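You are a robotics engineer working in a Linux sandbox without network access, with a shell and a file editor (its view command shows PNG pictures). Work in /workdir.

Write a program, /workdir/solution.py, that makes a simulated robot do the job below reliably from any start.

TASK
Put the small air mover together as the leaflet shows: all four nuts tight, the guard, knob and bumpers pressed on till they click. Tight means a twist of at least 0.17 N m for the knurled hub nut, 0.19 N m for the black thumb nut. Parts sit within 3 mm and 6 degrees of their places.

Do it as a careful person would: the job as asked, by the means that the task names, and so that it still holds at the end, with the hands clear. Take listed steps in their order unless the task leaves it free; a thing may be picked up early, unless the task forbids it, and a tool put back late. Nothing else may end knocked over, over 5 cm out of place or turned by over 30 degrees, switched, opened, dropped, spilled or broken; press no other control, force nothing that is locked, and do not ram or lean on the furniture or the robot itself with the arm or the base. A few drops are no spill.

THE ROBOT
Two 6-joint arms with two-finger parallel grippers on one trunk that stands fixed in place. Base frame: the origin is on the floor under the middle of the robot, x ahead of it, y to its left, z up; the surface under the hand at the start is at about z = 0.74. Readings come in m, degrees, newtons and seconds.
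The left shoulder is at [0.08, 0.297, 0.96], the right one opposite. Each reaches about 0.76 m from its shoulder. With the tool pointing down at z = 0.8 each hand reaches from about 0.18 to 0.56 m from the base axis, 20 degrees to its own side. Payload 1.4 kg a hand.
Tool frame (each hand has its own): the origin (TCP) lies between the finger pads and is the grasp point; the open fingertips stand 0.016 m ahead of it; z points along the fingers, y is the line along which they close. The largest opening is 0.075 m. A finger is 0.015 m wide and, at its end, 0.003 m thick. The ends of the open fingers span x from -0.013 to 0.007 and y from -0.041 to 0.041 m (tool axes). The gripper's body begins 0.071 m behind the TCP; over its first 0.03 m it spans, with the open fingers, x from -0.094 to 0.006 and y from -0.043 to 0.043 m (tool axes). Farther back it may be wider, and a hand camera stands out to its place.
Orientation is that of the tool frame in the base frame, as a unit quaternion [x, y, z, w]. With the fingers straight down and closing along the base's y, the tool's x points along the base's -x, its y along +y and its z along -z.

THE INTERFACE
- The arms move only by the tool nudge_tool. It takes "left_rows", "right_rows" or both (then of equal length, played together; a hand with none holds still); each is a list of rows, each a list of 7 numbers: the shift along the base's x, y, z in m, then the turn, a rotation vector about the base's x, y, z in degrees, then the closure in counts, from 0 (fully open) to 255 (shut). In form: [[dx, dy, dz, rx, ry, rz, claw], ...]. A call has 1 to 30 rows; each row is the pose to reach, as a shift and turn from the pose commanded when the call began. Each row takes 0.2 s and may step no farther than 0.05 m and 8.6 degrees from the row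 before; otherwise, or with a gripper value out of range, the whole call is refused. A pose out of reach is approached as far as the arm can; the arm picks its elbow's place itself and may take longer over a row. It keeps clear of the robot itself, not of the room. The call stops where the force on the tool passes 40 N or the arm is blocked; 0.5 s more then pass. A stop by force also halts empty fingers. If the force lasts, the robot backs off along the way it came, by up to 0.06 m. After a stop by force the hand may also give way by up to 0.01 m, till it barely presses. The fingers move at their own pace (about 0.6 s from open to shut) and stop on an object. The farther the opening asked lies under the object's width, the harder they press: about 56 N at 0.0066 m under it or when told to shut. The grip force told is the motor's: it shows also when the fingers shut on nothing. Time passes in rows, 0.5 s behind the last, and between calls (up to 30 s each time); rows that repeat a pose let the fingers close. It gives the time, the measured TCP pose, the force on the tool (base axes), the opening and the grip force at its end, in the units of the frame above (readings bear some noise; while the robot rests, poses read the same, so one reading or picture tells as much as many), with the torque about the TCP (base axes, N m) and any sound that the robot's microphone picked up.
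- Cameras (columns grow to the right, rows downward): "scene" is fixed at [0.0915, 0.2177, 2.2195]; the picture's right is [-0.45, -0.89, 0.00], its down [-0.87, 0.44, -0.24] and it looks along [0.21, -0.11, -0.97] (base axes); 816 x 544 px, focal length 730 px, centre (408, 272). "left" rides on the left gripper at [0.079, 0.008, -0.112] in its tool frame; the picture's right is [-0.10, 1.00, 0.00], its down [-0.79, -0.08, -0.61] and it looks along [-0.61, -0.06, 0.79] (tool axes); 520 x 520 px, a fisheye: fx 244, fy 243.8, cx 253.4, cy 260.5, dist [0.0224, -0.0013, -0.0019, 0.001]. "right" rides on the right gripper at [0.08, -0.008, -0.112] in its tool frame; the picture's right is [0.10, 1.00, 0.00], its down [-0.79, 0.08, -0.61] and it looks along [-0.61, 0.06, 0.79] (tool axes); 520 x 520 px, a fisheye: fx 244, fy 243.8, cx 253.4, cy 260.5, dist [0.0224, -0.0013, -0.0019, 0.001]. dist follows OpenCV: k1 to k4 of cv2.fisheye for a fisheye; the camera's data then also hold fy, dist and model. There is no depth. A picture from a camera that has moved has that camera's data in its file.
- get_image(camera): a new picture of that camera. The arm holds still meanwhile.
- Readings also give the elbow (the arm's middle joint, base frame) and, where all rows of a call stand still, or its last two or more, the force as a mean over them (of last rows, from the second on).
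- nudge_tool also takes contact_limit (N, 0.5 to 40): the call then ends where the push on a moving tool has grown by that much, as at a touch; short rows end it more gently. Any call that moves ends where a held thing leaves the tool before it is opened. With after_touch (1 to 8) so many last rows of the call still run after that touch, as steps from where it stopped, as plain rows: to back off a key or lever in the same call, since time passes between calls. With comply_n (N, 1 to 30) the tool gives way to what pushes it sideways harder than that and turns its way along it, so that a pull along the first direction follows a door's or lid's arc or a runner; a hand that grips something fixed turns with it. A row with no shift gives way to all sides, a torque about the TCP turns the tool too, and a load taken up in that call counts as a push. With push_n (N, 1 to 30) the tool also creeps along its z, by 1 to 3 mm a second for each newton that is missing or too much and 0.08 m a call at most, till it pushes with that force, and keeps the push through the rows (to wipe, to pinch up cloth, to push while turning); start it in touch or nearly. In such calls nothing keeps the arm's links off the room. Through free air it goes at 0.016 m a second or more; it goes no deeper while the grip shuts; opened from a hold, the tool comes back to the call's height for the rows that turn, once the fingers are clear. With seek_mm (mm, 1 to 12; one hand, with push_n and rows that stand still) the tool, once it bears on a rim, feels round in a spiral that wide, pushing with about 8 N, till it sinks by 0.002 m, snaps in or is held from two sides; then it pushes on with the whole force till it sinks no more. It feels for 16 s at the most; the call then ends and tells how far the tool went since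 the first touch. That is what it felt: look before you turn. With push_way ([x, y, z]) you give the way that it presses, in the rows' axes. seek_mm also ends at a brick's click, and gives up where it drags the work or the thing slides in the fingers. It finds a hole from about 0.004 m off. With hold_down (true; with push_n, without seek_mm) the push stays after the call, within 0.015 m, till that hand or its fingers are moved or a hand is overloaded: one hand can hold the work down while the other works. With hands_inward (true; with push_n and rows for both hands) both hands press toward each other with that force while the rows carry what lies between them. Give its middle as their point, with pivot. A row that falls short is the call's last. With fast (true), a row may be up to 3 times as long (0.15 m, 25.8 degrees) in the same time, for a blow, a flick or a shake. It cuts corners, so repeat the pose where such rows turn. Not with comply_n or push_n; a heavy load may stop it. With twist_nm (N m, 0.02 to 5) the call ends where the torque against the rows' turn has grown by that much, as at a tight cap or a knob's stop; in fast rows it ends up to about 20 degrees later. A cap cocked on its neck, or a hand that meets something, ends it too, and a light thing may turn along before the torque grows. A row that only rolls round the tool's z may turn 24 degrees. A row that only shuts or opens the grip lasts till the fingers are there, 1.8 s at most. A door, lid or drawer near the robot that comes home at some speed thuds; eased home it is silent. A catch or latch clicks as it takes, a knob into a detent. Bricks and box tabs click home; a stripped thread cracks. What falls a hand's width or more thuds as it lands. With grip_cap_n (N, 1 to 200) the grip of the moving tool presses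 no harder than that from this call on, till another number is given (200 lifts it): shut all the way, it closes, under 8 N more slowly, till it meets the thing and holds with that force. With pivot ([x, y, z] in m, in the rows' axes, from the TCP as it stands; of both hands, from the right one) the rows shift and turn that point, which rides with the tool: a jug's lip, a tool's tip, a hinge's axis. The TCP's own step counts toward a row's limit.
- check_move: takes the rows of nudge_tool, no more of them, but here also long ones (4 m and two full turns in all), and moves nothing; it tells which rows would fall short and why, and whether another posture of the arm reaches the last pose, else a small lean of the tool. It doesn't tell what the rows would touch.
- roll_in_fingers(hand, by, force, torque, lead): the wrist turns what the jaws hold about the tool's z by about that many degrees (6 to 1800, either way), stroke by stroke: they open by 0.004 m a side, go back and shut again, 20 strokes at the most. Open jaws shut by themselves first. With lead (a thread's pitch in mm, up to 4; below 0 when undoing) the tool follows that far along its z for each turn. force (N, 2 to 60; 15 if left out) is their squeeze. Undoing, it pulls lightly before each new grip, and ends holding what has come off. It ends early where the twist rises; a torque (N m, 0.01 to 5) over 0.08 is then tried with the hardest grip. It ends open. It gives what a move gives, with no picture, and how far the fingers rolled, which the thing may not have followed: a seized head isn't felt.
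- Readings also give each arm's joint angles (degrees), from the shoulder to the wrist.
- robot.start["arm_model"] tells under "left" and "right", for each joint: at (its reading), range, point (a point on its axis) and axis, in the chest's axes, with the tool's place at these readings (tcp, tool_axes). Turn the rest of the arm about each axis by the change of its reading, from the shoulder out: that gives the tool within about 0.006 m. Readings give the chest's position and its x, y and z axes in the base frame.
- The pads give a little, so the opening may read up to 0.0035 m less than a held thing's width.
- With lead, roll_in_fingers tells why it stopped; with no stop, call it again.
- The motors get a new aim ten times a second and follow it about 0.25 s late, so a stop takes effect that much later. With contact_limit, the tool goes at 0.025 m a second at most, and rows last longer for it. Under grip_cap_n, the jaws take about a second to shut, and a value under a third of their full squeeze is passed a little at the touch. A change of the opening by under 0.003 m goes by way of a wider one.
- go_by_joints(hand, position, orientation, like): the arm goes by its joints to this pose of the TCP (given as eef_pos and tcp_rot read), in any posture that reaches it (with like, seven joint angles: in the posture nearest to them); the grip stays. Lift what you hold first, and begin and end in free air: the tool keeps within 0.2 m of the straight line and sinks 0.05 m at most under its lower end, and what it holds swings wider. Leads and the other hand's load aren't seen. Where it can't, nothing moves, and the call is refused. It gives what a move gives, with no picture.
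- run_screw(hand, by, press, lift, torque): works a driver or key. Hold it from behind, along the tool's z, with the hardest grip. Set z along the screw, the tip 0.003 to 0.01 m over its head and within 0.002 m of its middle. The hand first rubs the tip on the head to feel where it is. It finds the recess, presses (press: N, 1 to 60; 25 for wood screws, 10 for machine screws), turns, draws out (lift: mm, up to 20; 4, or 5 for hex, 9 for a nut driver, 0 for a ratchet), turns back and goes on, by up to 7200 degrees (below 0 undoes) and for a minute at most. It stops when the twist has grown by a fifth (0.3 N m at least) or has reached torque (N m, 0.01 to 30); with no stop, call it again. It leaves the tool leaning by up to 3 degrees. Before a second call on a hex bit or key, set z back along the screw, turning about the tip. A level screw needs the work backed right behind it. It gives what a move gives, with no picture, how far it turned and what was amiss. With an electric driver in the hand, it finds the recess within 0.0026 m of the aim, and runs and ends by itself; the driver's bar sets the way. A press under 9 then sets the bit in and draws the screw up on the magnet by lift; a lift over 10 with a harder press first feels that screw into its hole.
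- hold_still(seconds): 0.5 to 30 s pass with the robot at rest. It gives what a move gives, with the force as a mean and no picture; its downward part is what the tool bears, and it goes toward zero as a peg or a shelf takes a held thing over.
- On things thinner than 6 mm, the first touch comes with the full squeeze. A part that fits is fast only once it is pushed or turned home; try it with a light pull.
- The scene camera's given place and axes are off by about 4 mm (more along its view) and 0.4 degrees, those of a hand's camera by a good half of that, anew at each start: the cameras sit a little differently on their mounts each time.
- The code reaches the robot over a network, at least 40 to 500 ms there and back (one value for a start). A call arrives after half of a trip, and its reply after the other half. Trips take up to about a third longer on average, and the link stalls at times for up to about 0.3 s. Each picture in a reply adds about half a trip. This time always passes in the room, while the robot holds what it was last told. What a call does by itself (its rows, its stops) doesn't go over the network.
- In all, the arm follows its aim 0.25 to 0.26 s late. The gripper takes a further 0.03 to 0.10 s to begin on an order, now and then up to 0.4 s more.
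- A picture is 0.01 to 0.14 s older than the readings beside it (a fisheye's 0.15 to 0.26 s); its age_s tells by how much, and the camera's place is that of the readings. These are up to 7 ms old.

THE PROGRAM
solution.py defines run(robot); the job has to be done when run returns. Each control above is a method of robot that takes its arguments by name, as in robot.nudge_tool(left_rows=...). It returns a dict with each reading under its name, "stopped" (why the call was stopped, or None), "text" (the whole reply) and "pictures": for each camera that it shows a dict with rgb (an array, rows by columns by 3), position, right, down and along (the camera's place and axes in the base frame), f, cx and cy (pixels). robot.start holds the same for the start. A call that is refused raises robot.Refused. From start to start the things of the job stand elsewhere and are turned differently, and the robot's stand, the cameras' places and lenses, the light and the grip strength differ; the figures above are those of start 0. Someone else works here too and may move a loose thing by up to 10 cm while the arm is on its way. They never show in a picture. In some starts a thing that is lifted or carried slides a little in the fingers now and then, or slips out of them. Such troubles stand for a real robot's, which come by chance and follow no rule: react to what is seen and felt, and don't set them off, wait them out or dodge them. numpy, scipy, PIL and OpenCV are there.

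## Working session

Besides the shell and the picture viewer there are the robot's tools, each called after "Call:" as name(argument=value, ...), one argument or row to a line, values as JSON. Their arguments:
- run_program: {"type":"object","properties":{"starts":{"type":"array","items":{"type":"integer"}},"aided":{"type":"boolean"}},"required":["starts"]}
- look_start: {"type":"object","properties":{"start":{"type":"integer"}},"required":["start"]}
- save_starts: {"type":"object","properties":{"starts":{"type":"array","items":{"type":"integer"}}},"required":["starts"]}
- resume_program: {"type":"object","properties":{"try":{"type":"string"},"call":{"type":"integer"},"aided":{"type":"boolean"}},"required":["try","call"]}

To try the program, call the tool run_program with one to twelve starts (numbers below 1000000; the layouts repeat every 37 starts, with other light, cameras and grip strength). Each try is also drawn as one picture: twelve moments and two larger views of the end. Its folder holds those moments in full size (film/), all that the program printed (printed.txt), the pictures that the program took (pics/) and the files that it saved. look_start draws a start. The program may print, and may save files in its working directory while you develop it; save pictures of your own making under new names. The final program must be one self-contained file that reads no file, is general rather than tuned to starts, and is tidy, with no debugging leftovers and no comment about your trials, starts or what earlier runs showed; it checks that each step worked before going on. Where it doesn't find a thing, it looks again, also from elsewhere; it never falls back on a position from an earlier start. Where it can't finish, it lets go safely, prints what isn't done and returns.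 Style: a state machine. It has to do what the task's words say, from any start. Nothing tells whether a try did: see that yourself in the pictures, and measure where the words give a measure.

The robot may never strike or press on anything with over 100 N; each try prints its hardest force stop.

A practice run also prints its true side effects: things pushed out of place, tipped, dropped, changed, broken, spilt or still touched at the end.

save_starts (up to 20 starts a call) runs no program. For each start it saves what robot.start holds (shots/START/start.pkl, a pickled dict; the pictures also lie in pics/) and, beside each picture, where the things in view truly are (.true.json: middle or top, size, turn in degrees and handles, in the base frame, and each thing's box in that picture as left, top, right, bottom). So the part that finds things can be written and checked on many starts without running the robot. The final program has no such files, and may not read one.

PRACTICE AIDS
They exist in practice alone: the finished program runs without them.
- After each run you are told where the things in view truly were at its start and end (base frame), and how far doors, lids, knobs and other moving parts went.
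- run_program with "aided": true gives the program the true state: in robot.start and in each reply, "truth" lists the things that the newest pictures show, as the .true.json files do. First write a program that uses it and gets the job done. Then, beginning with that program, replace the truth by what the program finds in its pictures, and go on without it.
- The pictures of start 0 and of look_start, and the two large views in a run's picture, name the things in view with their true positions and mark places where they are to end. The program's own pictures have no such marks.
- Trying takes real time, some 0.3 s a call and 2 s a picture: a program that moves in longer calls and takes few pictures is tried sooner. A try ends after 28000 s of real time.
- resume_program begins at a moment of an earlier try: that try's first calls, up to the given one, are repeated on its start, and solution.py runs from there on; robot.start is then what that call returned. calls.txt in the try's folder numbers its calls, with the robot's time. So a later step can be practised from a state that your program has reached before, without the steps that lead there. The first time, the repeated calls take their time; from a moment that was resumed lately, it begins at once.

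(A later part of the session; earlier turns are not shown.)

View /workdir/v/a.png

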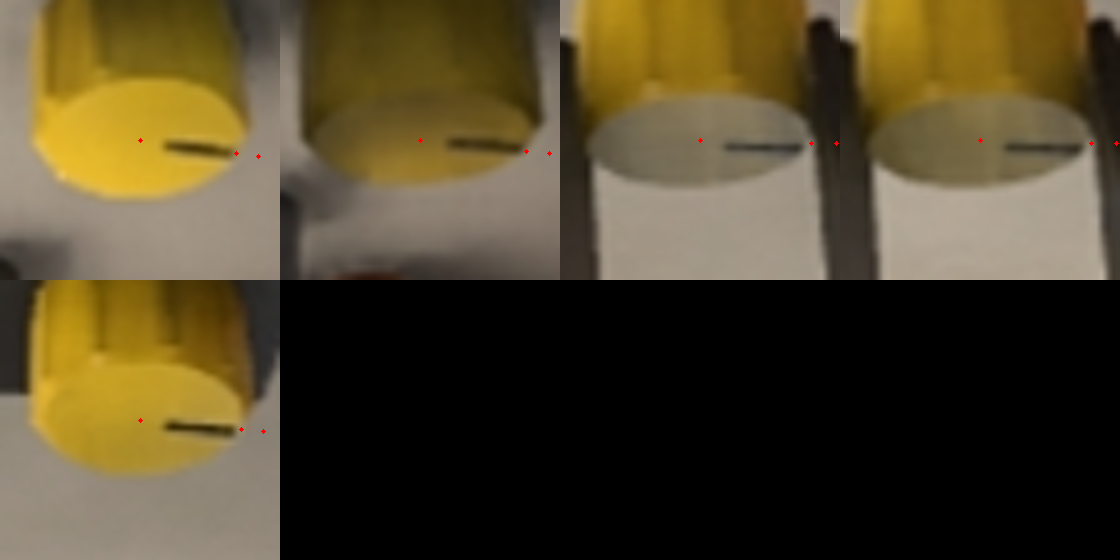

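```bash
cd /workdir/dev; for d in ../runs/019_start* ../runs/020_start*; do echo -n "${d##*/} "; grep '^@.*hub nut CHOOSE.*to seat' $d/out.txt | tail -1 | awk '{printf "%s ", $10}'; grep '^@.*hub nut INSERT' $d/out.txt | sed 's/.*deeper //; s/^@.*/stop/' | tr '\n' ' '; echo -n ' | nuts: '; grep '^@.*cpu[0-9]* nut \(INSERT\|SCREW\)' $d/out.txt | sed 's/.*deeper //; s/.*SCREW.*/;/; s/^@.*/stop/' | tr '\n' ' '; echo; done; sed -n '/hub nut CARRY/,/hub nut SCREW/p' ../runs/020_start28/out.txt | cut -c1-150 | head -70
```

```text
019_start13 r10 3.5  | nuts: stop 4.7 ; 4.2 ; 4.8 ; 
019_start14 r10 0.7 3.6  | nuts: 2.7 ; 4.5 ; 3.4 ; 
019_start16 r10 0.0 3.4  | nuts: 4.6 ; 2.7 ; 4.8 ; 
019_start38 r10 2.2  | nuts: 3.2 ; 3.2 ; 3.1 ; 
019_start39 r10 0.0 2.5  | nuts: 2.5 ; 5.3 ; 3.9 ; 
019_start45 r10 0.0 3.5  | nuts: stop 3.3 ; 2.2 ; stop 4.2 ; 
019_start47 r10 0.0 3.9  | nuts: 4.4 ; stop 4.5 ; 4.4 ; 
019_start5 l10 0.0 0.1 3.1  | nuts: stop 2.2 ; 1.0 0.0 0.0 4.9 ; 0.0 1.7 0.0 0.0 1.9 0.0 3.1 ; 
019_start55 r10 0.0 0.0 0.0 0.5 3.6  | nuts: 5.6 ; 4.1 ; 5.0 ; 
019_start56 l20 stop 2.9  | nuts: 3.3 ; 4.3 ; 2.4 ; 
019_start6 r10 0.0 3.5  | nuts: 0.0 3.7 ; 0.3 1.0 3.4 ; 4.7 ; 
019_start9 r20 0.0 3.7  | nuts: 1.4 0.0 5.9 ; 0.1 0.0 0.0 0.0 3.7 ; 3.5 ; 
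020_start20 r10 0.0 0.0 0.0 0.6 2.2  | nuts: 3.9 ; 4.0 ; stop 0.0 4.5 ; 
020_start21 r10 0.0 3.2  | nuts: 1.7 0.5 0.0 2.9 ; 1.2 2.7 ; 4.5 ; 
020_start22 r30 3.4  | nuts: 2.3 ; 4.6 ; 4.7 ; 
020_start23 r10 stop 2.1  | nuts: 3.8 ; 4.9 ; 2.4 ; 
020_start24 r20 stop 0.0 4.0  | nuts: 0.0 4.1 ; 4.9 ; 4.7 ; 
020_start25 r10 0.3 3.9  | nuts: 3.8 ; 4.3 ; 4.6 ; 
020_start26 r10 3.6  | nuts: 
020_start27 r30 0.2 0.0 0.0 0.0 0.0 0.7 3.5  | nuts: 4.7 ; 2.0 4.3 ; 
020_start28 l20 0.7 0.0 0.4 0.9 1.5 0.0 1.6 0.8 stop 3.0  | nuts: stop 2.9 ; 3.1 ; stop 3.6 ; 
020_start29 l10 3.0  | nuts: 2.9 ; 4.3 ; 4.0 ; 
020_start30 r10 stop 3.0  | nuts: 4.4 ; 4.5 ; 4.7 ; 
020_start31 r10 3.1  | nuts: stop 2.0 0.9 0.0 1.8 2.8 ; 4.3 ; 2.3 ; 
@ 125-126 t224+4 cpu0 hub nut CARRY 
  #127 look r fin0.83/38 low0.77/467 imp0.84/186 hub*0.86/32 mot0.82/14
  #128 t231 r 5r [  3.37   1.33 -22.17] 1d c218.0  -> [437.1   1.3 854. ] F[-1.9 -1.1  0.7] Mz-0.04 g22.6/55  
  #129 look r fin0.79/37 low0.76/458 imp0.81/190 hub*0.77/32
@ 126-129 t228+3 cpu3 hub nut ALIGN miss [ 0.2  -0.23  9.02] skew [0.27 0.  ] m0.77/32
  #130 t234 r 6r [ -2.36   5.89 -11.43] 1d c218.0  -> [435.1   5.9 844.5] F[ 1.1 -1.   1.6] Mz0.02 g22.6/55  
  #131 t234 r 1r [-0.28 -4.47  7.01] 1d c218.0  -> [435.3   5.  845.7] F[ 2.5  1.3 -1.6] Mz0.09 g22.6/55  
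  #132 t236 r 4r [-0.02 -0.02  9.73] 0d c218.0  -> [434.7   3.6 853.1] F[ 0.6  0.5 -3. ] Mz0.05 g22.6/54  
@ 129-132 t231+5 cpu0 hub nut FEEL miss [-2.03  1.37  8.36] skew [0.92 0.  ] m0.77/32
  #133 look r fin0.77/36 low0.76/456 imp0.82/191 hub*0.82/31
  #134 t239 r 3r [1.23 1.66 2.77] 2d c218.0  -> [435.4   4.1 857.5] F[-0.4  0.  -2.2] Mz-0.06 g22.6/55  
  #135 look r fin0.78/37 low0.76/456 imp0.82/193 hub*0.69/31
  #136 t241 r 2r [ 2.35 -1.24 -0.47] 0d c218.0  -> [437.1   2.3 857.3] F[ 4.1  4.1 -1.2] Mz-0.04 g22.6/55  
  #137 look r fin0.82/38 low0.76/461 imp0.83/192 hub*0.68/31
@ 132-137 t236+5 cpu4 hub nut ALIGN miss [ 0.73  1.03 10.95] skew [0.3 0. ] m0.68/31
  #138 t244 r 5r [  0.49  -3.08 -17.25] 1d c218.0  -> [436.5   1.2 843.8] F[-9.  -6.2 -0.8] Mz-0.01 g22.6/56  
  #139 t245 r 1r [0.13 0.21 3.83] 1d c218.0  -> [436.4   1.2 844.6] F[7.8 4.9 2.6] Mz0.0 g22.6/55  
  #140 t246 r 4r [-2.65 -2.16 12.89] 1d c218.0  -> [437.2   0.5 856.4] F[-0.9 -1.2 -2.8] Mz-0.03 g22.6/54  
@ 137-140 t241+5 cpu0 hub nut INSERT miss [ 0.76 -1.2  10.41] skew [0.14 0.  ] m0.68/31 deeper 0.7
  #141 look r fin0.81/38 low0.76/455 imp0.83/195 hub*0.72/31
  #142 t249 r 2r [ 0.51  0.27 -3.37] 0d c218.0  -> [438.3   1.3 857.1] F[-7.5 -6.  -0.8] Mz0.04 g22.6/55  
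  #143 look r fin0.81/37 low0.76/458 imp0.83/197 hub*0.64/31 mot0.84/7
@ 140-143 t246+3 cpu3 hub nut ALIGN miss [ 1.86  0.8  11.21] skew [0.12 0.  ] m0.64/31
  #144 t252 r 5r [  2.37   2.47 -14.33] 1d c218.0  -> [437.2   1.4 844.8] F[-0.8  0.2  1.8] Mz0.03 g22.6/55  
  #145 t252 r 1r [-3.96 -1.5   2.2 ] 1d c218.0  -> [436.9   2.  844.2] F[-7.2 -6.3 -0.6] Mz0.06 g22.6/55  
  #146 t254 r 4r [ 0.72  0.59 16.11] 1d c218.0  -> [437.    1.  855.5] F[-0.5  1.4 -3.4] Mz0.03 g22.6/55  
@ 143-146 t249+5 cpu0 hub nut INSERT miss [0.52 0.12 9.91] skew [0.58 0.  ] m0.64/31 deeper 0.0
  #147 look r fin0.79/38 low0.76/453 imp0.83/192 hub*0.80/31
  #148 t256 r 2r [1.42 1.02 1.11] 2d c218.0  -> [436.1   0.4 858. ] F[ 7.2  5.9 -0.3] Mz0.02 g22.6/55  
  #149 look r fin0.81/38 low0.75/461 imp0.83/196 hub*0.74/31
@ 146-149 t254+3 cpu3 hub nut ALIGN miss [-0.32 -1.08 11.29] skew [0.22 0.  ] m0.74/31
  #150 t259 r 5r [ -2.72   1.72 -17.81] 1d c218.0  -> [435.1   1.6 844.4] F[1.3 1.1 0.8] Mz-0.03 g22.6/55  
  #151 t260 r 1r [0.2  0.83 4.2 ] 1d c218.0  -> [435.3   2.1 845.1] F[ 6.7  5.8 -0.3] Mz0.05 g22.6/55  
  #152 t261 r 4r [-2.63 -2.15 12.55] 1d c218.0  -> [434.3   1.5 856.5] F[ 0.6  0.3 -2.5] Mz0.04 g22.6/55  
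@ 149-152 t256+5 cpu0 hub nut INSERT miss [-2.22 -0.07 10.45] skew [0.89 0.  ] m0.74/31 deeper 0.4
  #153 look r fin0.82/38 low0.76/459 imp0.83/194 hub*0.73/31
  #154 t264 r 2r [ 1.76 -2.23 -2.94] 2d c218.0  -> [435.6   1.9 858.8] F[-7.3 -6.1 -1.2] Mz0.06 g22.6/55  
  #155 look r fin0.79/37 low0.76/456 imp0.83/195 hub*0.68/31 mot0.79/9
@ 152-155 t261+3 cpu3 hub nut ALIGN miss [ 0.85  0.48 12.79] skew [0.27 0.  ] m0.68/31
  #156 t267 r 6r [  2.24   2.04 -15.84] 1d c218.0  -> [435.5   1.8 843.9] F[5.2 2.7 6.7] Mz0.04 g22.6/55  
hub nut, insert: the part does not go home on its seat
@ 155-156 t264+3 cpu0 hub nut INSERT BAD miss [ 0.28  0.52 -1.95] skew [0.28 0.  ] m0.68/31 deeper 0.9
  #157 t268 r 1r [-0.76  2.37  2.87] 1d c218.0  -> [436.2   1.5 844.5] F[6.5 4.3 1.6] Mz0.03 g22.6/55  
  #158 t269 r 5r [-2.42 -1.99 23.04] 1d c218.0  -> [435.3   1.9 864.7] F[-1.  -1.2 -2.5] Mz0.0 g22.6/55  
@ 156-158 t267+2 cpu0 hub nut RECOVER 
  #159 t273 r 15r [ 2.55 -0.52  7.18] 72d c218.0  -> [438.    1.7 875.2] F[-1.8 -1.2  0.1] Mz-0.05 g22.6/55  
@ 158-159 t269+4 cpu0 hub nut CARRY 
  #160 look r fin0.85/38 low0.78/467 imp0.81/192 hub*0.72/31 mot0.74/14
  #161 t276 r 5r [  3.4    3.87 -18.46] 2d c218.0  -> [438.5   5.2 857.5] F[ 0.3 -0.6  0.4] Mz0.06 g22.6/55  
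  #162 look r fin0.82/38 low0.77/436 imp0.80/199 hub*0.55/31 mot0.81/8
@ 159-162 t273+3 cpu3 hub nut ALIGN miss [-0.36  2.77 10.86] skew [0.31 0.  ] m0.55/31
  #163 t279 r 6r [ -5.32  -0.07 -13.24] 0d c218.0  -> [432.8   3.8 848.5] F[ 3.9  3.4 11.1] Mz0.04 g22.6/55  
  #164 t280 r 1r [-2.82 -3.93  5.09] 1d c218.0  -> [434.    3.5 849.5] F[-6.1 -5.4  0.3] Mz0.04 g22.6/55  
  #165 t281 r 3r [ 0.69  0.61 11.79] 0d c218.0  -> [433.    3.8 857.5] F[ 5.8  5.6 -0.1] Mz0.01 g22.6/55  
@ 162-165 t276+5 cpu0 hub nut FEEL miss [-6.15  0.72 10.85] skew [1.15 0.  ] m0.55/31
  #166 look r fin0.84/38 low0.77/447 imp0.80/194 hub*0.59/32 mot0.70/9
  #167 t284 r 3r [ 4.34  1.76 -3.58] 1d c218.0  -> [435.8   3.  856.5] F[-5.2 -3.2 -1.3] Mz-0.04 g22.6/55  
  #168 look r fin0.84/38 low0.78/446 imp0.80/195 hub*0.64/31 mot0.82/7
  #169 t286 r 3r [ 4.51 -0.15  1.9 ] 1d c218.0  -> [442.1   6.  858.8] F[-7.3 -5.6 -1.4] Mz-0.01 g22.6/55  
  #170 look r fin0.83/37 low0.77/449 imp0.80/199 hub*0.62/31 mot0.69/11
  #171 t288 r 3r [-3.31 -2.91 -1.68] 1d c218.0  -> [438.7   3.9 856.1] F[1.9 2.2 0.7] Mz-0.01 g22.6/54  
  #172 look r fin0.81/38 low0.78/460 imp0.80/194 hub*0.63/29
@ 165-172 t281+7 cpu4 hub nut ALIGN miss [-0.33  2.08  8.61] skew [0.12 0.  ] m0.63/29
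  #173 t291 r 5r [  2.03   4.56 -11.26] 1d c218.0  -> [439.3   3.7 847. ] F[1.3 0.3 1.5] Mz0.06 g22.6/55  
  #174 t291 r 1r [-1.64 -3.98  2.56] 1d c218.0  -> [441.2   3.9 849.7] F[-6.7 -5.5 -0.7] Mz0.04 g22.6/55  
  #175 t293 r 4r [ 0.7   0.62 12.62] 0d c218.0  -> [439.8   2.8 856.7] F[ 1.8  1.9 -3.1] Mz0.05 g22.6/56  
@ 172-175 t288+5 cpu0 hub nut INSERT miss [0.87 0.75 9.14] skew [0.49 0.  ] m0.63/29 deeper 1.5
  #176 look r fin0.82/38 low0.77/476 imp0.81/197 hub*0.64/30
  #177 t296 r 3r [ 3.7  -1.44  1.75] 2d c218.0  -> [440.6   0.1 859.5] F[ 5.1  4.6 -0.5] Mz-0.07 g22.6/55  
  #178 look r fin0.82/38 low0.78/465 imp0.81/191 hub*0.67/31
```

```bash
cd /workdir; ls; wc -l src/*.py; ls dev | head -100; ls runs | tail -15
```

```text
dev
pics
runs
shots
solution.py
src
src_v1
src_v2
src_v3
src_v4
src_v5
src_v6
src_v7
start0
tmp
v
  146 src/a_base.py
  256 src/b_shapes.py
  266 src/c_vision.py
  187 src/d_arm.py
  153 src/e_find.py
  231 src/f_world.py
  318 src/g_plan.py
  475 src/h_states.py
 2032 total
__pycache__
b1.py
b2.py
ba.pkl
ba.py
build.py
c.sh
cal.py
cal2.py
core.py
core_017.py
core_new.py
core_v1.py
crop.py
cu.py
dbg.py
det.py
e1.py
e2.py
ed.py
ev.py
ev2.py
exp.py
f1.py
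f2.py
f3.py
f4.py
f5.py
fb.py
fr.py
fr2.py
fr3.py
full_dev.py
g1.py
g2.py
g3.py
g4.py
gr.py
harness.py
ins.py
k.pkl
kin0.py
kn.py
kn2.py
kn3.py
kn4.py
kn5.py
knob.pkl
lib.py
m1.py
maps.py
models.py
mont.py
nh.py
ortho.py
plan_test.py
plt.py
raw.py
reach.py
rp.py
s.sh
sheet.py
sl.py
st.py
t1.py
t10.py
t11.py
t12.py
t13.py
t14.py
t2.py
t20.py
t21.py
t22.py
t23.py
t24.py
t25.py
t26.py
t27.py
t28.py
t29.py
t3.py
t30.py
t31.py
t4.py
t5.py
t6.py
t7.py
t8.py
t9.py
tl.py
tr.py
tr2.py
vis.py
w13.py
w27.py
019_start56
019_start6
019_start9
020_start20
020_start21
020_start22
020_start23
020_start24
020_start25
020_start26
020_start27
020_start28
020_start29
020_start30
020_start31
```

```bash
cd /workdir; cat src/a_base.py src/b_shapes.py
```

```text
"""Assembles the small air mover with two arms and their hand cameras.

Every part has a simple solid model. The models' edges are fitted to the hand cameras' pictures, and one
Kalman filter keeps the poses of the parts together with the errors of the arms and the camera mounts.
A state machine works through the leaflet: find a part, pick it, line it up, set it in, fasten and check it.
Lengths are in metres and angles in radians, except in the part models (mm) and where degrees are named.
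"""
import collections
import contextlib
import enum
import functools
import itertools
from dataclasses import dataclass

import cv2
import numpy as np
from scipy import linalg, ndimage, signal
from scipy.spatial.transform import Rotation

MM = 1e-3
DEG = np.pi / 180
TABLE = 0.74
UP = np.array([0.0, 0.0, 1.0])


# ---------------------------------------------------------------- poses

def turn(vector):
    return cv2.Rodrigues(np.asarray(vector, float))[0]


def turn_of(matrix):
    return Rotation.from_matrix(matrix).as_rotvec()


def about(axis, angle):
    """Rotation matrices about the x, y or z axis (0, 1, 2)."""
    c, s = np.cos(angle), np.sin(angle)
    i, j = (axis + 1) % 3, (axis + 2) % 3
    R = np.zeros(np.shape(angle) + (3, 3))
    R[..., axis, axis] = 1
    R[..., i, i], R[..., i, j], R[..., j, i], R[..., j, j] = c, -s, s, c
    return R


def frame(R, p):
    T = np.zeros(np.broadcast_shapes(np.shape(R)[:-2], np.shape(p)[:-1]) + (4, 4))
    T[..., :3, :3], T[..., :3, 3], T[..., 3, 3] = R, p, 1
    return T


def upright(x, y, z, yaw=0.0):
    return frame(about(2, yaw), [x, y, z])


def inverse(T):
    return np.linalg.inv(T)


def shifted(T, offset):
    return frame(T[..., :3, :3], T[..., :3, 3] + offset)


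def carried(T, points):
    """Points given in the frame (or frames) T, in the outer frame."""
    return points @ np.swapaxes(T[..., :3, :3], -1, -2) + T[..., None, :3, 3]


def yaw_of(T):
    return np.arctan2(T[1, 0], T[0, 0])


def wrapped(angle, period=2 * np.pi):
    return (angle + period / 2) % period - period / 2


def norm(v):
    return np.linalg.norm(v, axis=-1)


def difference(A, B):
    """The shift and turn that take pose B to pose A."""
    return np.concatenate([A[..., :3, 3] - B[..., :3, 3], turn_of(A[..., :3, :3] @ B[:3, :3].T)], -1)


def nudged(T, step):
    return frame(turn(step[..., 3:]) @ T[:3, :3], T[:3, 3] + step[..., :3])


def lever(arm):
    """Takes a small shift and turn at one point to those at a point this far from it."""
    M = np.eye(6)
    M[:3, 3:] = np.cross(arm, np.eye(3))
    return M


def both(R):
    return np.kron(np.eye(2), R)


# ---------------------------------------------------------------- the arm's joints

ROOTS = {'left': np.array([0.06, 0.3, 0.96]), 'right': np.array([0.06, -0.3, 0.96])}
DOWN = np.diag([-1.0, 1.0, -1.0])
WRIST = np.array([-0.044, 0.0, -0.1663])
UPPER_ARM, FOREARM, FOREARM_RISE, WRIST_LINK = 0.264, 0.245, 0.06, 0.074
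JOINT_LOW = np.array([-140, -80, 34, -84, -80, -114]) * DEG
JOINT_HIGH = np.array([140, 112, 165, 85, 80, 114]) * DEG


def pointing(heading, tilt):
    """The tool's orientation: jaws level, fingers leaning from straight down toward the heading."""
    return about(2, heading) @ about(1, -np.asarray(tilt)) @ DOWN


def tool_at(root, q):
    """The tool's pose for the joints: swing, shoulder, elbow, wrist pitch, wrist lean and roll."""
    swing, a, elbow, wrist, lean, roll = np.moveaxis(q, -1, 0)
    b = a + elbow - np.pi / 2
    c = b + wrist - np.pi / 2
    out = 0.02 + UPPER_ARM * np.sin(a) + FOREARM * np.cos(b) + FOREARM_RISE * np.sin(b) - WRIST_LINK * np.sin(c)
    high = UPPER_ARM * np.cos(a) - FOREARM * np.sin(b) + FOREARM_RISE * np.cos(b) - WRIST_LINK * np.cos(c)
    R = about(2, swing) @ about(1, c) @ about(0, lean) @ about(2, roll) @ DOWN
    return frame(R, root + np.stack([out * np.cos(swing), out * np.sin(swing), high], -1) - R @ WRIST)


def joints_for(root, T):
    """The joints for a tool pose; out of reach, the elbow comes out straight."""
    x, y, z = np.moveaxis(T[..., :3, 3] + T[..., :3, :3] @ WRIST - root, -1, 0)
    swing = np.arctan2(y, x)
    M = about(2, -swing) @ T[..., :3, :3] @ DOWN
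    pitch = np.arctan2(M[..., 0, 2], M[..., 2, 2])
    out = np.hypot(x, y) - 0.02 + WRIST_LINK * np.sin(pitch)
    high = z + WRIST_LINK * np.cos(pitch)
    fore = np.hypot(FOREARM, FOREARM_RISE)
    bend = np.arccos(np.clip((out ** 2 + high ** 2 - UPPER_ARM ** 2 - fore ** 2) / (2 * UPPER_ARM * fore), -1, 1))
    shoulder = np.arctan2(out, high) - np.arctan2(fore * np.sin(bend), UPPER_ARM + fore * np.cos(bend))
    elbow = bend + np.arctan2(FOREARM_RISE, FOREARM)
    return np.stack([swing, shoulder, elbow, pitch + np.pi - shoulder - elbow,
                     -np.arcsin(np.clip(M[..., 1, 2], -1, 1)), np.arctan2(M[..., 1, 0], M[..., 1, 1])], -1)


def joint_room(q):
    return np.minimum(q - JOINT_LOW, JOINT_HIGH - q).min(-1)


# ---------------------------------------------------------------- solid models

# Colours relative to the table top: the top face and the side face.
PAINT = {
    'orange': ((1.5, 0.8, 0.4), (1.0, 0.45, 0.16)),
    'black': ((0.45, 0.45, 0.47), (0.22, 0.22, 0.23)),
    'finger': ((0.3, 0.3, 0.3), (0.3, 0.3, 0.3)),
    'steel': ((1.25, 1.25, 1.25), (0.75, 0.75, 0.75)),
    'copper': ((1.3, 0.85, 0.55), (1.3, 0.85, 0.55)),
    'white': ((1.5, 1.48, 1.38), (0.95, 0.92, 0.85)),
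    'blue': ((0.35, 0.55, 1.1), (0.12, 0.25, 0.6)),
    'grey': ((0.86, 0.88, 0.94), (0.5, 0.51, 0.55)),
    'yellow': ((1.5, 1.3, 0.45), (1.0, 0.8, 0.15)),
    'brass': ((0.8, 0.6, 0.2), (0.7, 0.5, 0.15)),
    'green': ((0.4, 0.85, 0.6), (0.25, 0.58, 0.38)),
    'wood': ((1.15, 0.85, 0.52), (0.85, 0.58, 0.32)),
    'label': ((1.6, 1.6, 1.45), (1.6, 1.6, 1.45)),
}
FAR = 9.0


@dataclass
class Tube:
    """An upright cylinder, with or without a bore, or an arc of one (mm, degrees)."""
    paint: str
    centre: tuple
    radius: float
    z: tuple
    bore: float = 0.0
    arc: tuple = (0, 360)


@dataclass
class Block:
    """A box, turned about the z axis; with other spans at its top, a wedge (mm, degrees)."""
    paint: str
    x: tuple
    y: tuple
    z: tuple
    yaw: float = 0.0
    top: tuple = None

    def corners(self):
        spans = [(self.x, self.y), self.top or (self.x, self.y)]
        points = [[(x[i], y[j], z) for i, j in ((0, 0), (1, 0), (1, 1), (0, 1))] for (x, y), z in zip(spans, self.z)]
        return np.array(points) * MM @ about(2, self.yaw * DEG).T


class Shape:
    """Tubes and blocks that rays can be cast at, with points along their edges.

    A shiny shape may look lighter or darker than what is behind it.
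    """

    def __init__(self, pieces, shiny=False):
        self.shiny = shiny
        tubes = [p for p in pieces if isinstance(p, Tube)]
        blocks = [p for p in pieces if isinstance(p, Block)]
        self.tubes = np.array([[*t.centre, t.radius, *t.z, t.bore] for t in tubes]).reshape(-1, 6) * MM
        self.arcs = np.array([t.arc for t in tubes]).reshape(-1, 2) * DEG
        self.colours = np.array([[*PAINT[p.paint], PAINT[p.paint][1]] for p in tubes + blocks])
        self.colours[:len(tubes), 2][self.tubes[:, 5] < 20 * MM] *= 0.4
        self.shaded = np.array([[0.25, 0.75, 0], [0, 1, 0], [0, 0, 1]]) @ self.colours
        points, tangents, flanks, planes = [], [], [], []

        def spread(length, least):
            n = max(least, int(length / (4 * MM)))
            return (np.arange(n) + 0.5) / max(n, 1)

        for k, ((x, y, radius, z0, z1, bore), (a0, a1)) in enumerate(zip(self.tubes, self.arcs)):
            for r, z in itertools.product([radius, bore] if bore else [radius], (z0, z1)):
                a = a0 + (a1 - a0) * spread(r * (a1 - a0), 24 if r > 8 * MM else 12)
                points.append(np.c_[x + r * np.cos(a), y + r * np.sin(a), z + 0 * a])
                tangents.append(np.c_[-np.sin(a), np.cos(a), 0 * a])
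            flanks += [(k, z0 + f * (z1 - z0), side) for f in spread(z1 - z0, 0) for side in (1, -1)]
        for block in blocks:
            low, high = block.corners()
            low_next, high_next = np.roll(low, -1, 0), np.roll(high, -1, 0)
            for p, q in zip(np.r_[low, high, low], np.r_[low_next, high_next, high]):
                f = spread(norm(q - p), 4 * int(norm(q - p) > 3.5 * MM))[:, None]
                points.append(p + f * (q - p))
                tangents.append(np.tile((q - p) / norm(q - p), (len(f), 1)))
            normals = np.r_[[UP, -UP], np.cross(low_next - low, high - low)]
            planes.append(np.c_[normals, (normals * np.r_[high[:1], low[:1], low]).sum(1)])
        self.points, self.tangents = np.vstack(points), np.vstack(tangents)
        self.flanks = np.array(flanks).reshape(-1, 3)
        self.planes = np.array(planes).reshape(-1, 6, 4)
        self.low, self.high = self.points.min(0), self.points.max(0)
        self.middle = (self.low + self.high) / 2
        self.radius = norm(self.points - self.middle).max() + 2 * MM
        self.tips = self.tubes[self.tubes[:, 2] < 8 * MM][:, [0, 1, 4]]
        self.field = None

    def edges(self, eye):
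        """Edge points and their tangents, with the outlines of the tubes as seen from the eye."""
        tubes = self.tubes[self.flanks[:, 0].astype(int)]
        d = eye[:2] - tubes[:, :2]
        a = np.arctan2(d[:, 1], d[:, 0]) + self.flanks[:, 2] * np.arccos(np.minimum(tubes[:, 2] / norm(d), 1))
        outline = np.c_[tubes[:, :2] + tubes[:, 2:3] * np.c_[np.cos(a), np.sin(a)], self.flanks[:, 1]]
        return np.r_[self.points, outline], np.r_[self.tangents, np.tile(UP, (len(a), 1))]

    def cast(self, origins, rays, shaded=False):
        """The depth at which each ray meets the shape, and the colour there; in the shade its top is darker."""
        rays = np.where(np.abs(rays) < 1e-9, 1e-9, rays)
        dx, dy, dz = rays.T[..., None]
        x, y, radius, z0, z1, bore = self.tubes.T
        ox, oy, oz = origins[:, :1] - x, origins[:, 1:2] - y, origins[:, 2:]
        partial = self.arcs[:, 1] - self.arcs[:, 0] < 6.28
        a0, a1 = self.arcs[partial].T

        def hits(t, inside):
            if partial.any():
                a = np.arctan2((oy + t * dy)[:, partial], (ox + t * dx)[:, partial])
                inside[:, partial] &= (a - a0) % (2 * np.pi) < a1 - a0
            return np.where(inside & (t > 0), t, FAR)

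        t = (np.where(dz < 0, z1, z0) - oz) / dz
        r2 = (ox + t * dx) ** 2 + (oy + t * dy) ** 2
        ends = hits(t, (r2 < radius ** 2) & (r2 >= bore ** 2))
        A, B, walls = dx * dx + dy * dy, ox * dx + oy * dy, []
        for r, sign in ((radius, -1), (bore, 1)):
            square = B * B - A * (ox * ox + oy * oy - r * r)
            t = (sign * np.sqrt(np.maximum(square, 0)) - B) / A
            walls.append(hits(t, (square > 0) & (oz + t * dz > z0) & (oz + t * dz < z1)))
        normals = self.planes[..., :3].transpose(1, 2, 0)
        rate = rays @ normals + 1e-30
        t = (self.planes[..., 3].T[:, None] - origins @ normals) / rate
        entry = np.where(rate < 0, t, -FAR)
        first = entry.max(0)
        first = np.where((first > 0) & (first < np.where(rate > 0, t, FAR).min(0)), first, FAR)
        depths = np.hstack([ends, np.where(entry[0] == first, first, FAR), walls[0], first, walls[1]])
        best = depths.argmin(1)
        face, piece = np.divmod(best, len(self.colours))
        return depths[np.arange(len(rays)), best], (self.shaded if shaded else self.colours)[piece, face]

    def distance(self, points):
        """How far the points lie from the shape and from the space under it, up to 0.03 m."""
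        cell, margin = 1.5 * MM, 30 * MM
        corner = self.low - [margin, margin, 0]
        if self.field is None:
            x, y, z = (np.arange(a, b + margin, cell) for a, b in zip(corner, self.high))
            origins = np.stack(np.meshgrid(x, y, [1.0], indexing='ij'), -1).reshape(-1, 3)
            heights = 1 - self.cast(origins, np.tile(-UP, (len(origins), 1)))[0].reshape(len(x), len(y))
            self.field = (ndimage.distance_transform_edt(heights[..., None] < z) * cell - cell / 2).astype(np.float32)
        index = (points - corner) / cell
        index[:, 2] = np.maximum(index[:, 2], 0)
        near = ((index >= 0) & (index <= np.array(self.field.shape) - 1)).all(1)
        result = np.full(len(points), margin)
        result[near] = np.minimum(ndimage.map_coordinates(self.field, index[near].T, order=1), margin)
        return result

    @functools.lru_cache(None)
    def footprint(self):
        """Points on the table that cover the ground under the shape."""
        cell = np.clip(self.radius / 9, 6 * MM, 12 * MM)
        x, y = (np.linspace(a, b, 2 + int((b - a) / cell)) for a, b in zip(self.low[:2], self.high[:2]))
        points = np.stack(np.meshgrid(x, y, [0.0], indexing='ij'), -1).reshape(-1, 3)
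        under = (self.distance(points) < cell / 3).reshape(len(x), len(y))
        return points[ndimage.binary_fill_holes(under).ravel()]


def polar(radius, degrees):
    return radius * np.cos(degrees * DEG), radius * np.sin(degrees * DEG)


# The shells' frames: the origin under the middle of the round wall, x toward the snout.
O = (0, 0)
PINS = [polar(42, a) for a in (90, 210, 330)]
POSTS = [polar(102, a) for a in (-5, 130, 250)]
PEGS = [polar(73, a) for a in (70, 190, 310)]
KNOB_SHAFT, SOCKET, SLOT = (70, -116), (22, -116), (126.1, 54)


def shell_walls(height):
    return [Tube('orange', O, 90, (0, height), 86, (90, 374)),
            Block('orange', (0, 134.8), (86, 90), (0, height)),
            Block('orange', (83.2, 134.8), (18, 22), (0, height))]


SHAPES = {
    'lower': Shape(
        shell_walls(42.2)
        + [Tube('orange', O, 89, (0, 5)), Block('orange', (0, 134.8), (19, 89), (0, 5)),
           Block('orange', (9.5, 79.7), (-95.7, -40), (0, 5))]
        + [Block('orange', x, y, (0, 42.2)) for x in ((119, 123.2), (129, 133)) for y in ((21, 27.7), (80.3, 87))]
        + [Tube('orange', c, 3, (5, 29)) for c in PINS] + [Tube('steel', c, 3, (29, 31.2)) for c in PINS]
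        + [Tube('orange', c, 7.7, (0, 86.2)) for c in POSTS] + [Tube('steel', c, 2.5, (86.2, 103.6)) for c in POSTS]
        + [Block('black', (2.7, 89.5), (-137.2, -94.7), (0, 14.2)),
           Block('black', (48.5, 91.6), (-137.4, -94.6), (14.2, 32)),
           Tube('black', KNOB_SHAFT, 2.5, (32, 43)), Tube('steel', KNOB_SHAFT, 2.5, (43, 44)),
           Tube('black', SOCKET, 17.8, (14.2, 32), 13.3)]),
    'upper': Shape(
        shell_walls(46.8)
        + [Tube('orange', O, 89, (43.8, 46.8), 50.7), Tube('orange', O, 55, (43.8, 60.7), 49.7),
           Block('orange', (55, 134.8), (19, 89), (43.8, 46.8)), Block('orange', (0, 56), (60, 89), (43.8, 46.8)),
           Block('label', (66.6, 129), (43.2, 69.8), (46.8, 47))]
        + [Tube('orange', c, 12.8, (43.7, 46.8), 3.5) for c in POSTS]
        + [Tube('orange', c, 3.7, (46.8, 55.3)) for c in PEGS]),
    'motor': Shape(
        [Tube('steel', O, 24.6, (0, 22.3)), Tube('steel', O, 7.6, (22.3, 27)), Tube('steel', O, 3.7, (27, 62.7))]
        + [Tube('steel', c, 9.3, (0, 2), 4) for c in PINS]
        + [Block('steel', (20, 37), (-6.9, 6.9), (0, 2), a) for a in (90, 210, 330)]
        + [Block('copper', (12.4, 20.5), (-1.7, 1.7), (22.3, 22.4), a) for a in range(0, 360, 30)], shiny=True),
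    'impeller': Shape([Tube('white', O, 66.4, (0, 27.8), 55.3), Tube('white', O, 65.4, (0, 3.2), 3.8),
                       Tube('white', O, 12.9, (3.2, 22.7), 3.8)]),
    'guard': Shape([Tube('black', O, 54.7, (0, 9.7)), Tube('black', O, 12.2, (9.7, 27))]),
    'mount': Shape([Tube('blue', O, 9.95, (0.2, 13.2), 4.2)]),
    'nut': Shape([Tube('black', O, 12.55, (4, 14.6), 3.1), Tube('black', O, 7.5, (0, 4), 3.1)]),
    'hub nut': Shape([Tube('brass', O, 11.75, (4.6, 13.5), 4.1), Tube('brass', O, 7, (0, 4.6), 4.1)]),
    'bumper': Shape([Tube('grey', O, 9.95, (0.2, 17))]),
    'knob': Shape([Tube('yellow', O, 13.4, (0.2, 17.4))]),
    'capacitor': Shape([Tube('green', O, 12.8, (0, 45.7)), Tube('steel', O, 10.2, (45.7, 45.8))]),
    'grille': Shape([Block('black', (-2.2, 2.2), (-28.8, 28.8), (0, 78)),
                     Block('black', (-2.2, 2.2), (-31.2, 31.2), (0, 36.2))]),
    'stand': Shape([Block('wood', (-17.8, 17.8), (-21.9, 21.9), (0, 5)),
                    Block('wood', (-11.5, -3), (-21.9, 21.9), (5, 21)),
                    Block('wood', (3, 11.5), (-21.9, 21.9), (5, 21))]),
}
CASING = Shape([Tube('orange', O, 91, (0, 91)), Tube('orange', O, 55, (91, 105)), Block('orange', (0, 135), (18, 90), (0, 91)),
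                Block('black', (2, 92), (-138, -60), (0, 62))] + [Tube('orange', c, 13, (0, 106)) for c in POSTS])

# A finger's sections in the tool's frame: z, the x of its back edge, its thickness.
FINGER = [(-68, -95, 24.4), (-53, -90, 24.2), (-11.5, -29, 7.0), (16, -7, 2.9)]
# The hand's body, its camera and the camera's bracket as boxes: their low and high corners in the tool's frame.
HAND_BOXES = np.array([[(-94, -60, -190), (9, 60, -70)], [(70, -21, -132), (98, 21, -104)],
                       [(9, -10, -130), (74, 10, -110)]]) * MM


def gripper_shape(gap):
    """The fingers at this opening and the body behind them."""
    pieces = [Block('finger', (-94, 9), (-60, 60), (-100, -68))]
    for side, ((z0, x0, t0), (z1, x1, t1)) in itertools.product((1, -1), zip(FINGER, FINGER[1:])):
        y0, y1 = (sorted([side * gap / MM / 2, side * (gap / MM / 2 + t)]) for t in (t0, t1))
        pieces.append(Block('finger', (x0, 7), y0, (z0, z1), top=((x1, 7), y1)))
    shape = Shape(pieces)
    x, y, z = shape.points.T
    slanted = (x > 6.9 * MM) & (np.abs(y) > gap / 2 + 2 * MM) & (z > -62 * MM) & (np.abs(shape.tangents[:, 2]) > 0.5)
    shape.points, shape.tangents = shape.points[slanted], shape.tangents[slanted]
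    return shape


def gripper_points(gap):
    """Points on the outside of the hand, in the tool's frame."""
    z, back, thickness = np.array(FINGER).T
    points = []
    for level in (16, 12, 8, 3, -3, -10, -17, -25, -34, -43, -53, -66):
        x0, t = np.interp(level, z, back), np.interp(level, z, thickness)
        for x in np.linspace(7, x0, 3 + int((7 - x0) / 15)):
            points += [(x, side * (gap / MM / 2 + y), level) for side in (1, -1) for y in (0, t)]
    points += itertools.product(np.linspace(-94, 9, 6), np.linspace(-60, 60, 7), [-70])
    points += itertools.product((74, 96), (-19, 0, 19), (-108, -130))
    points += itertools.product((20, 40, 58), [0], [-114])
    points += itertools.product((-80, -110, -140), (-32, 0, 32), (-130, -190))
    return np.array(points) * MM
```

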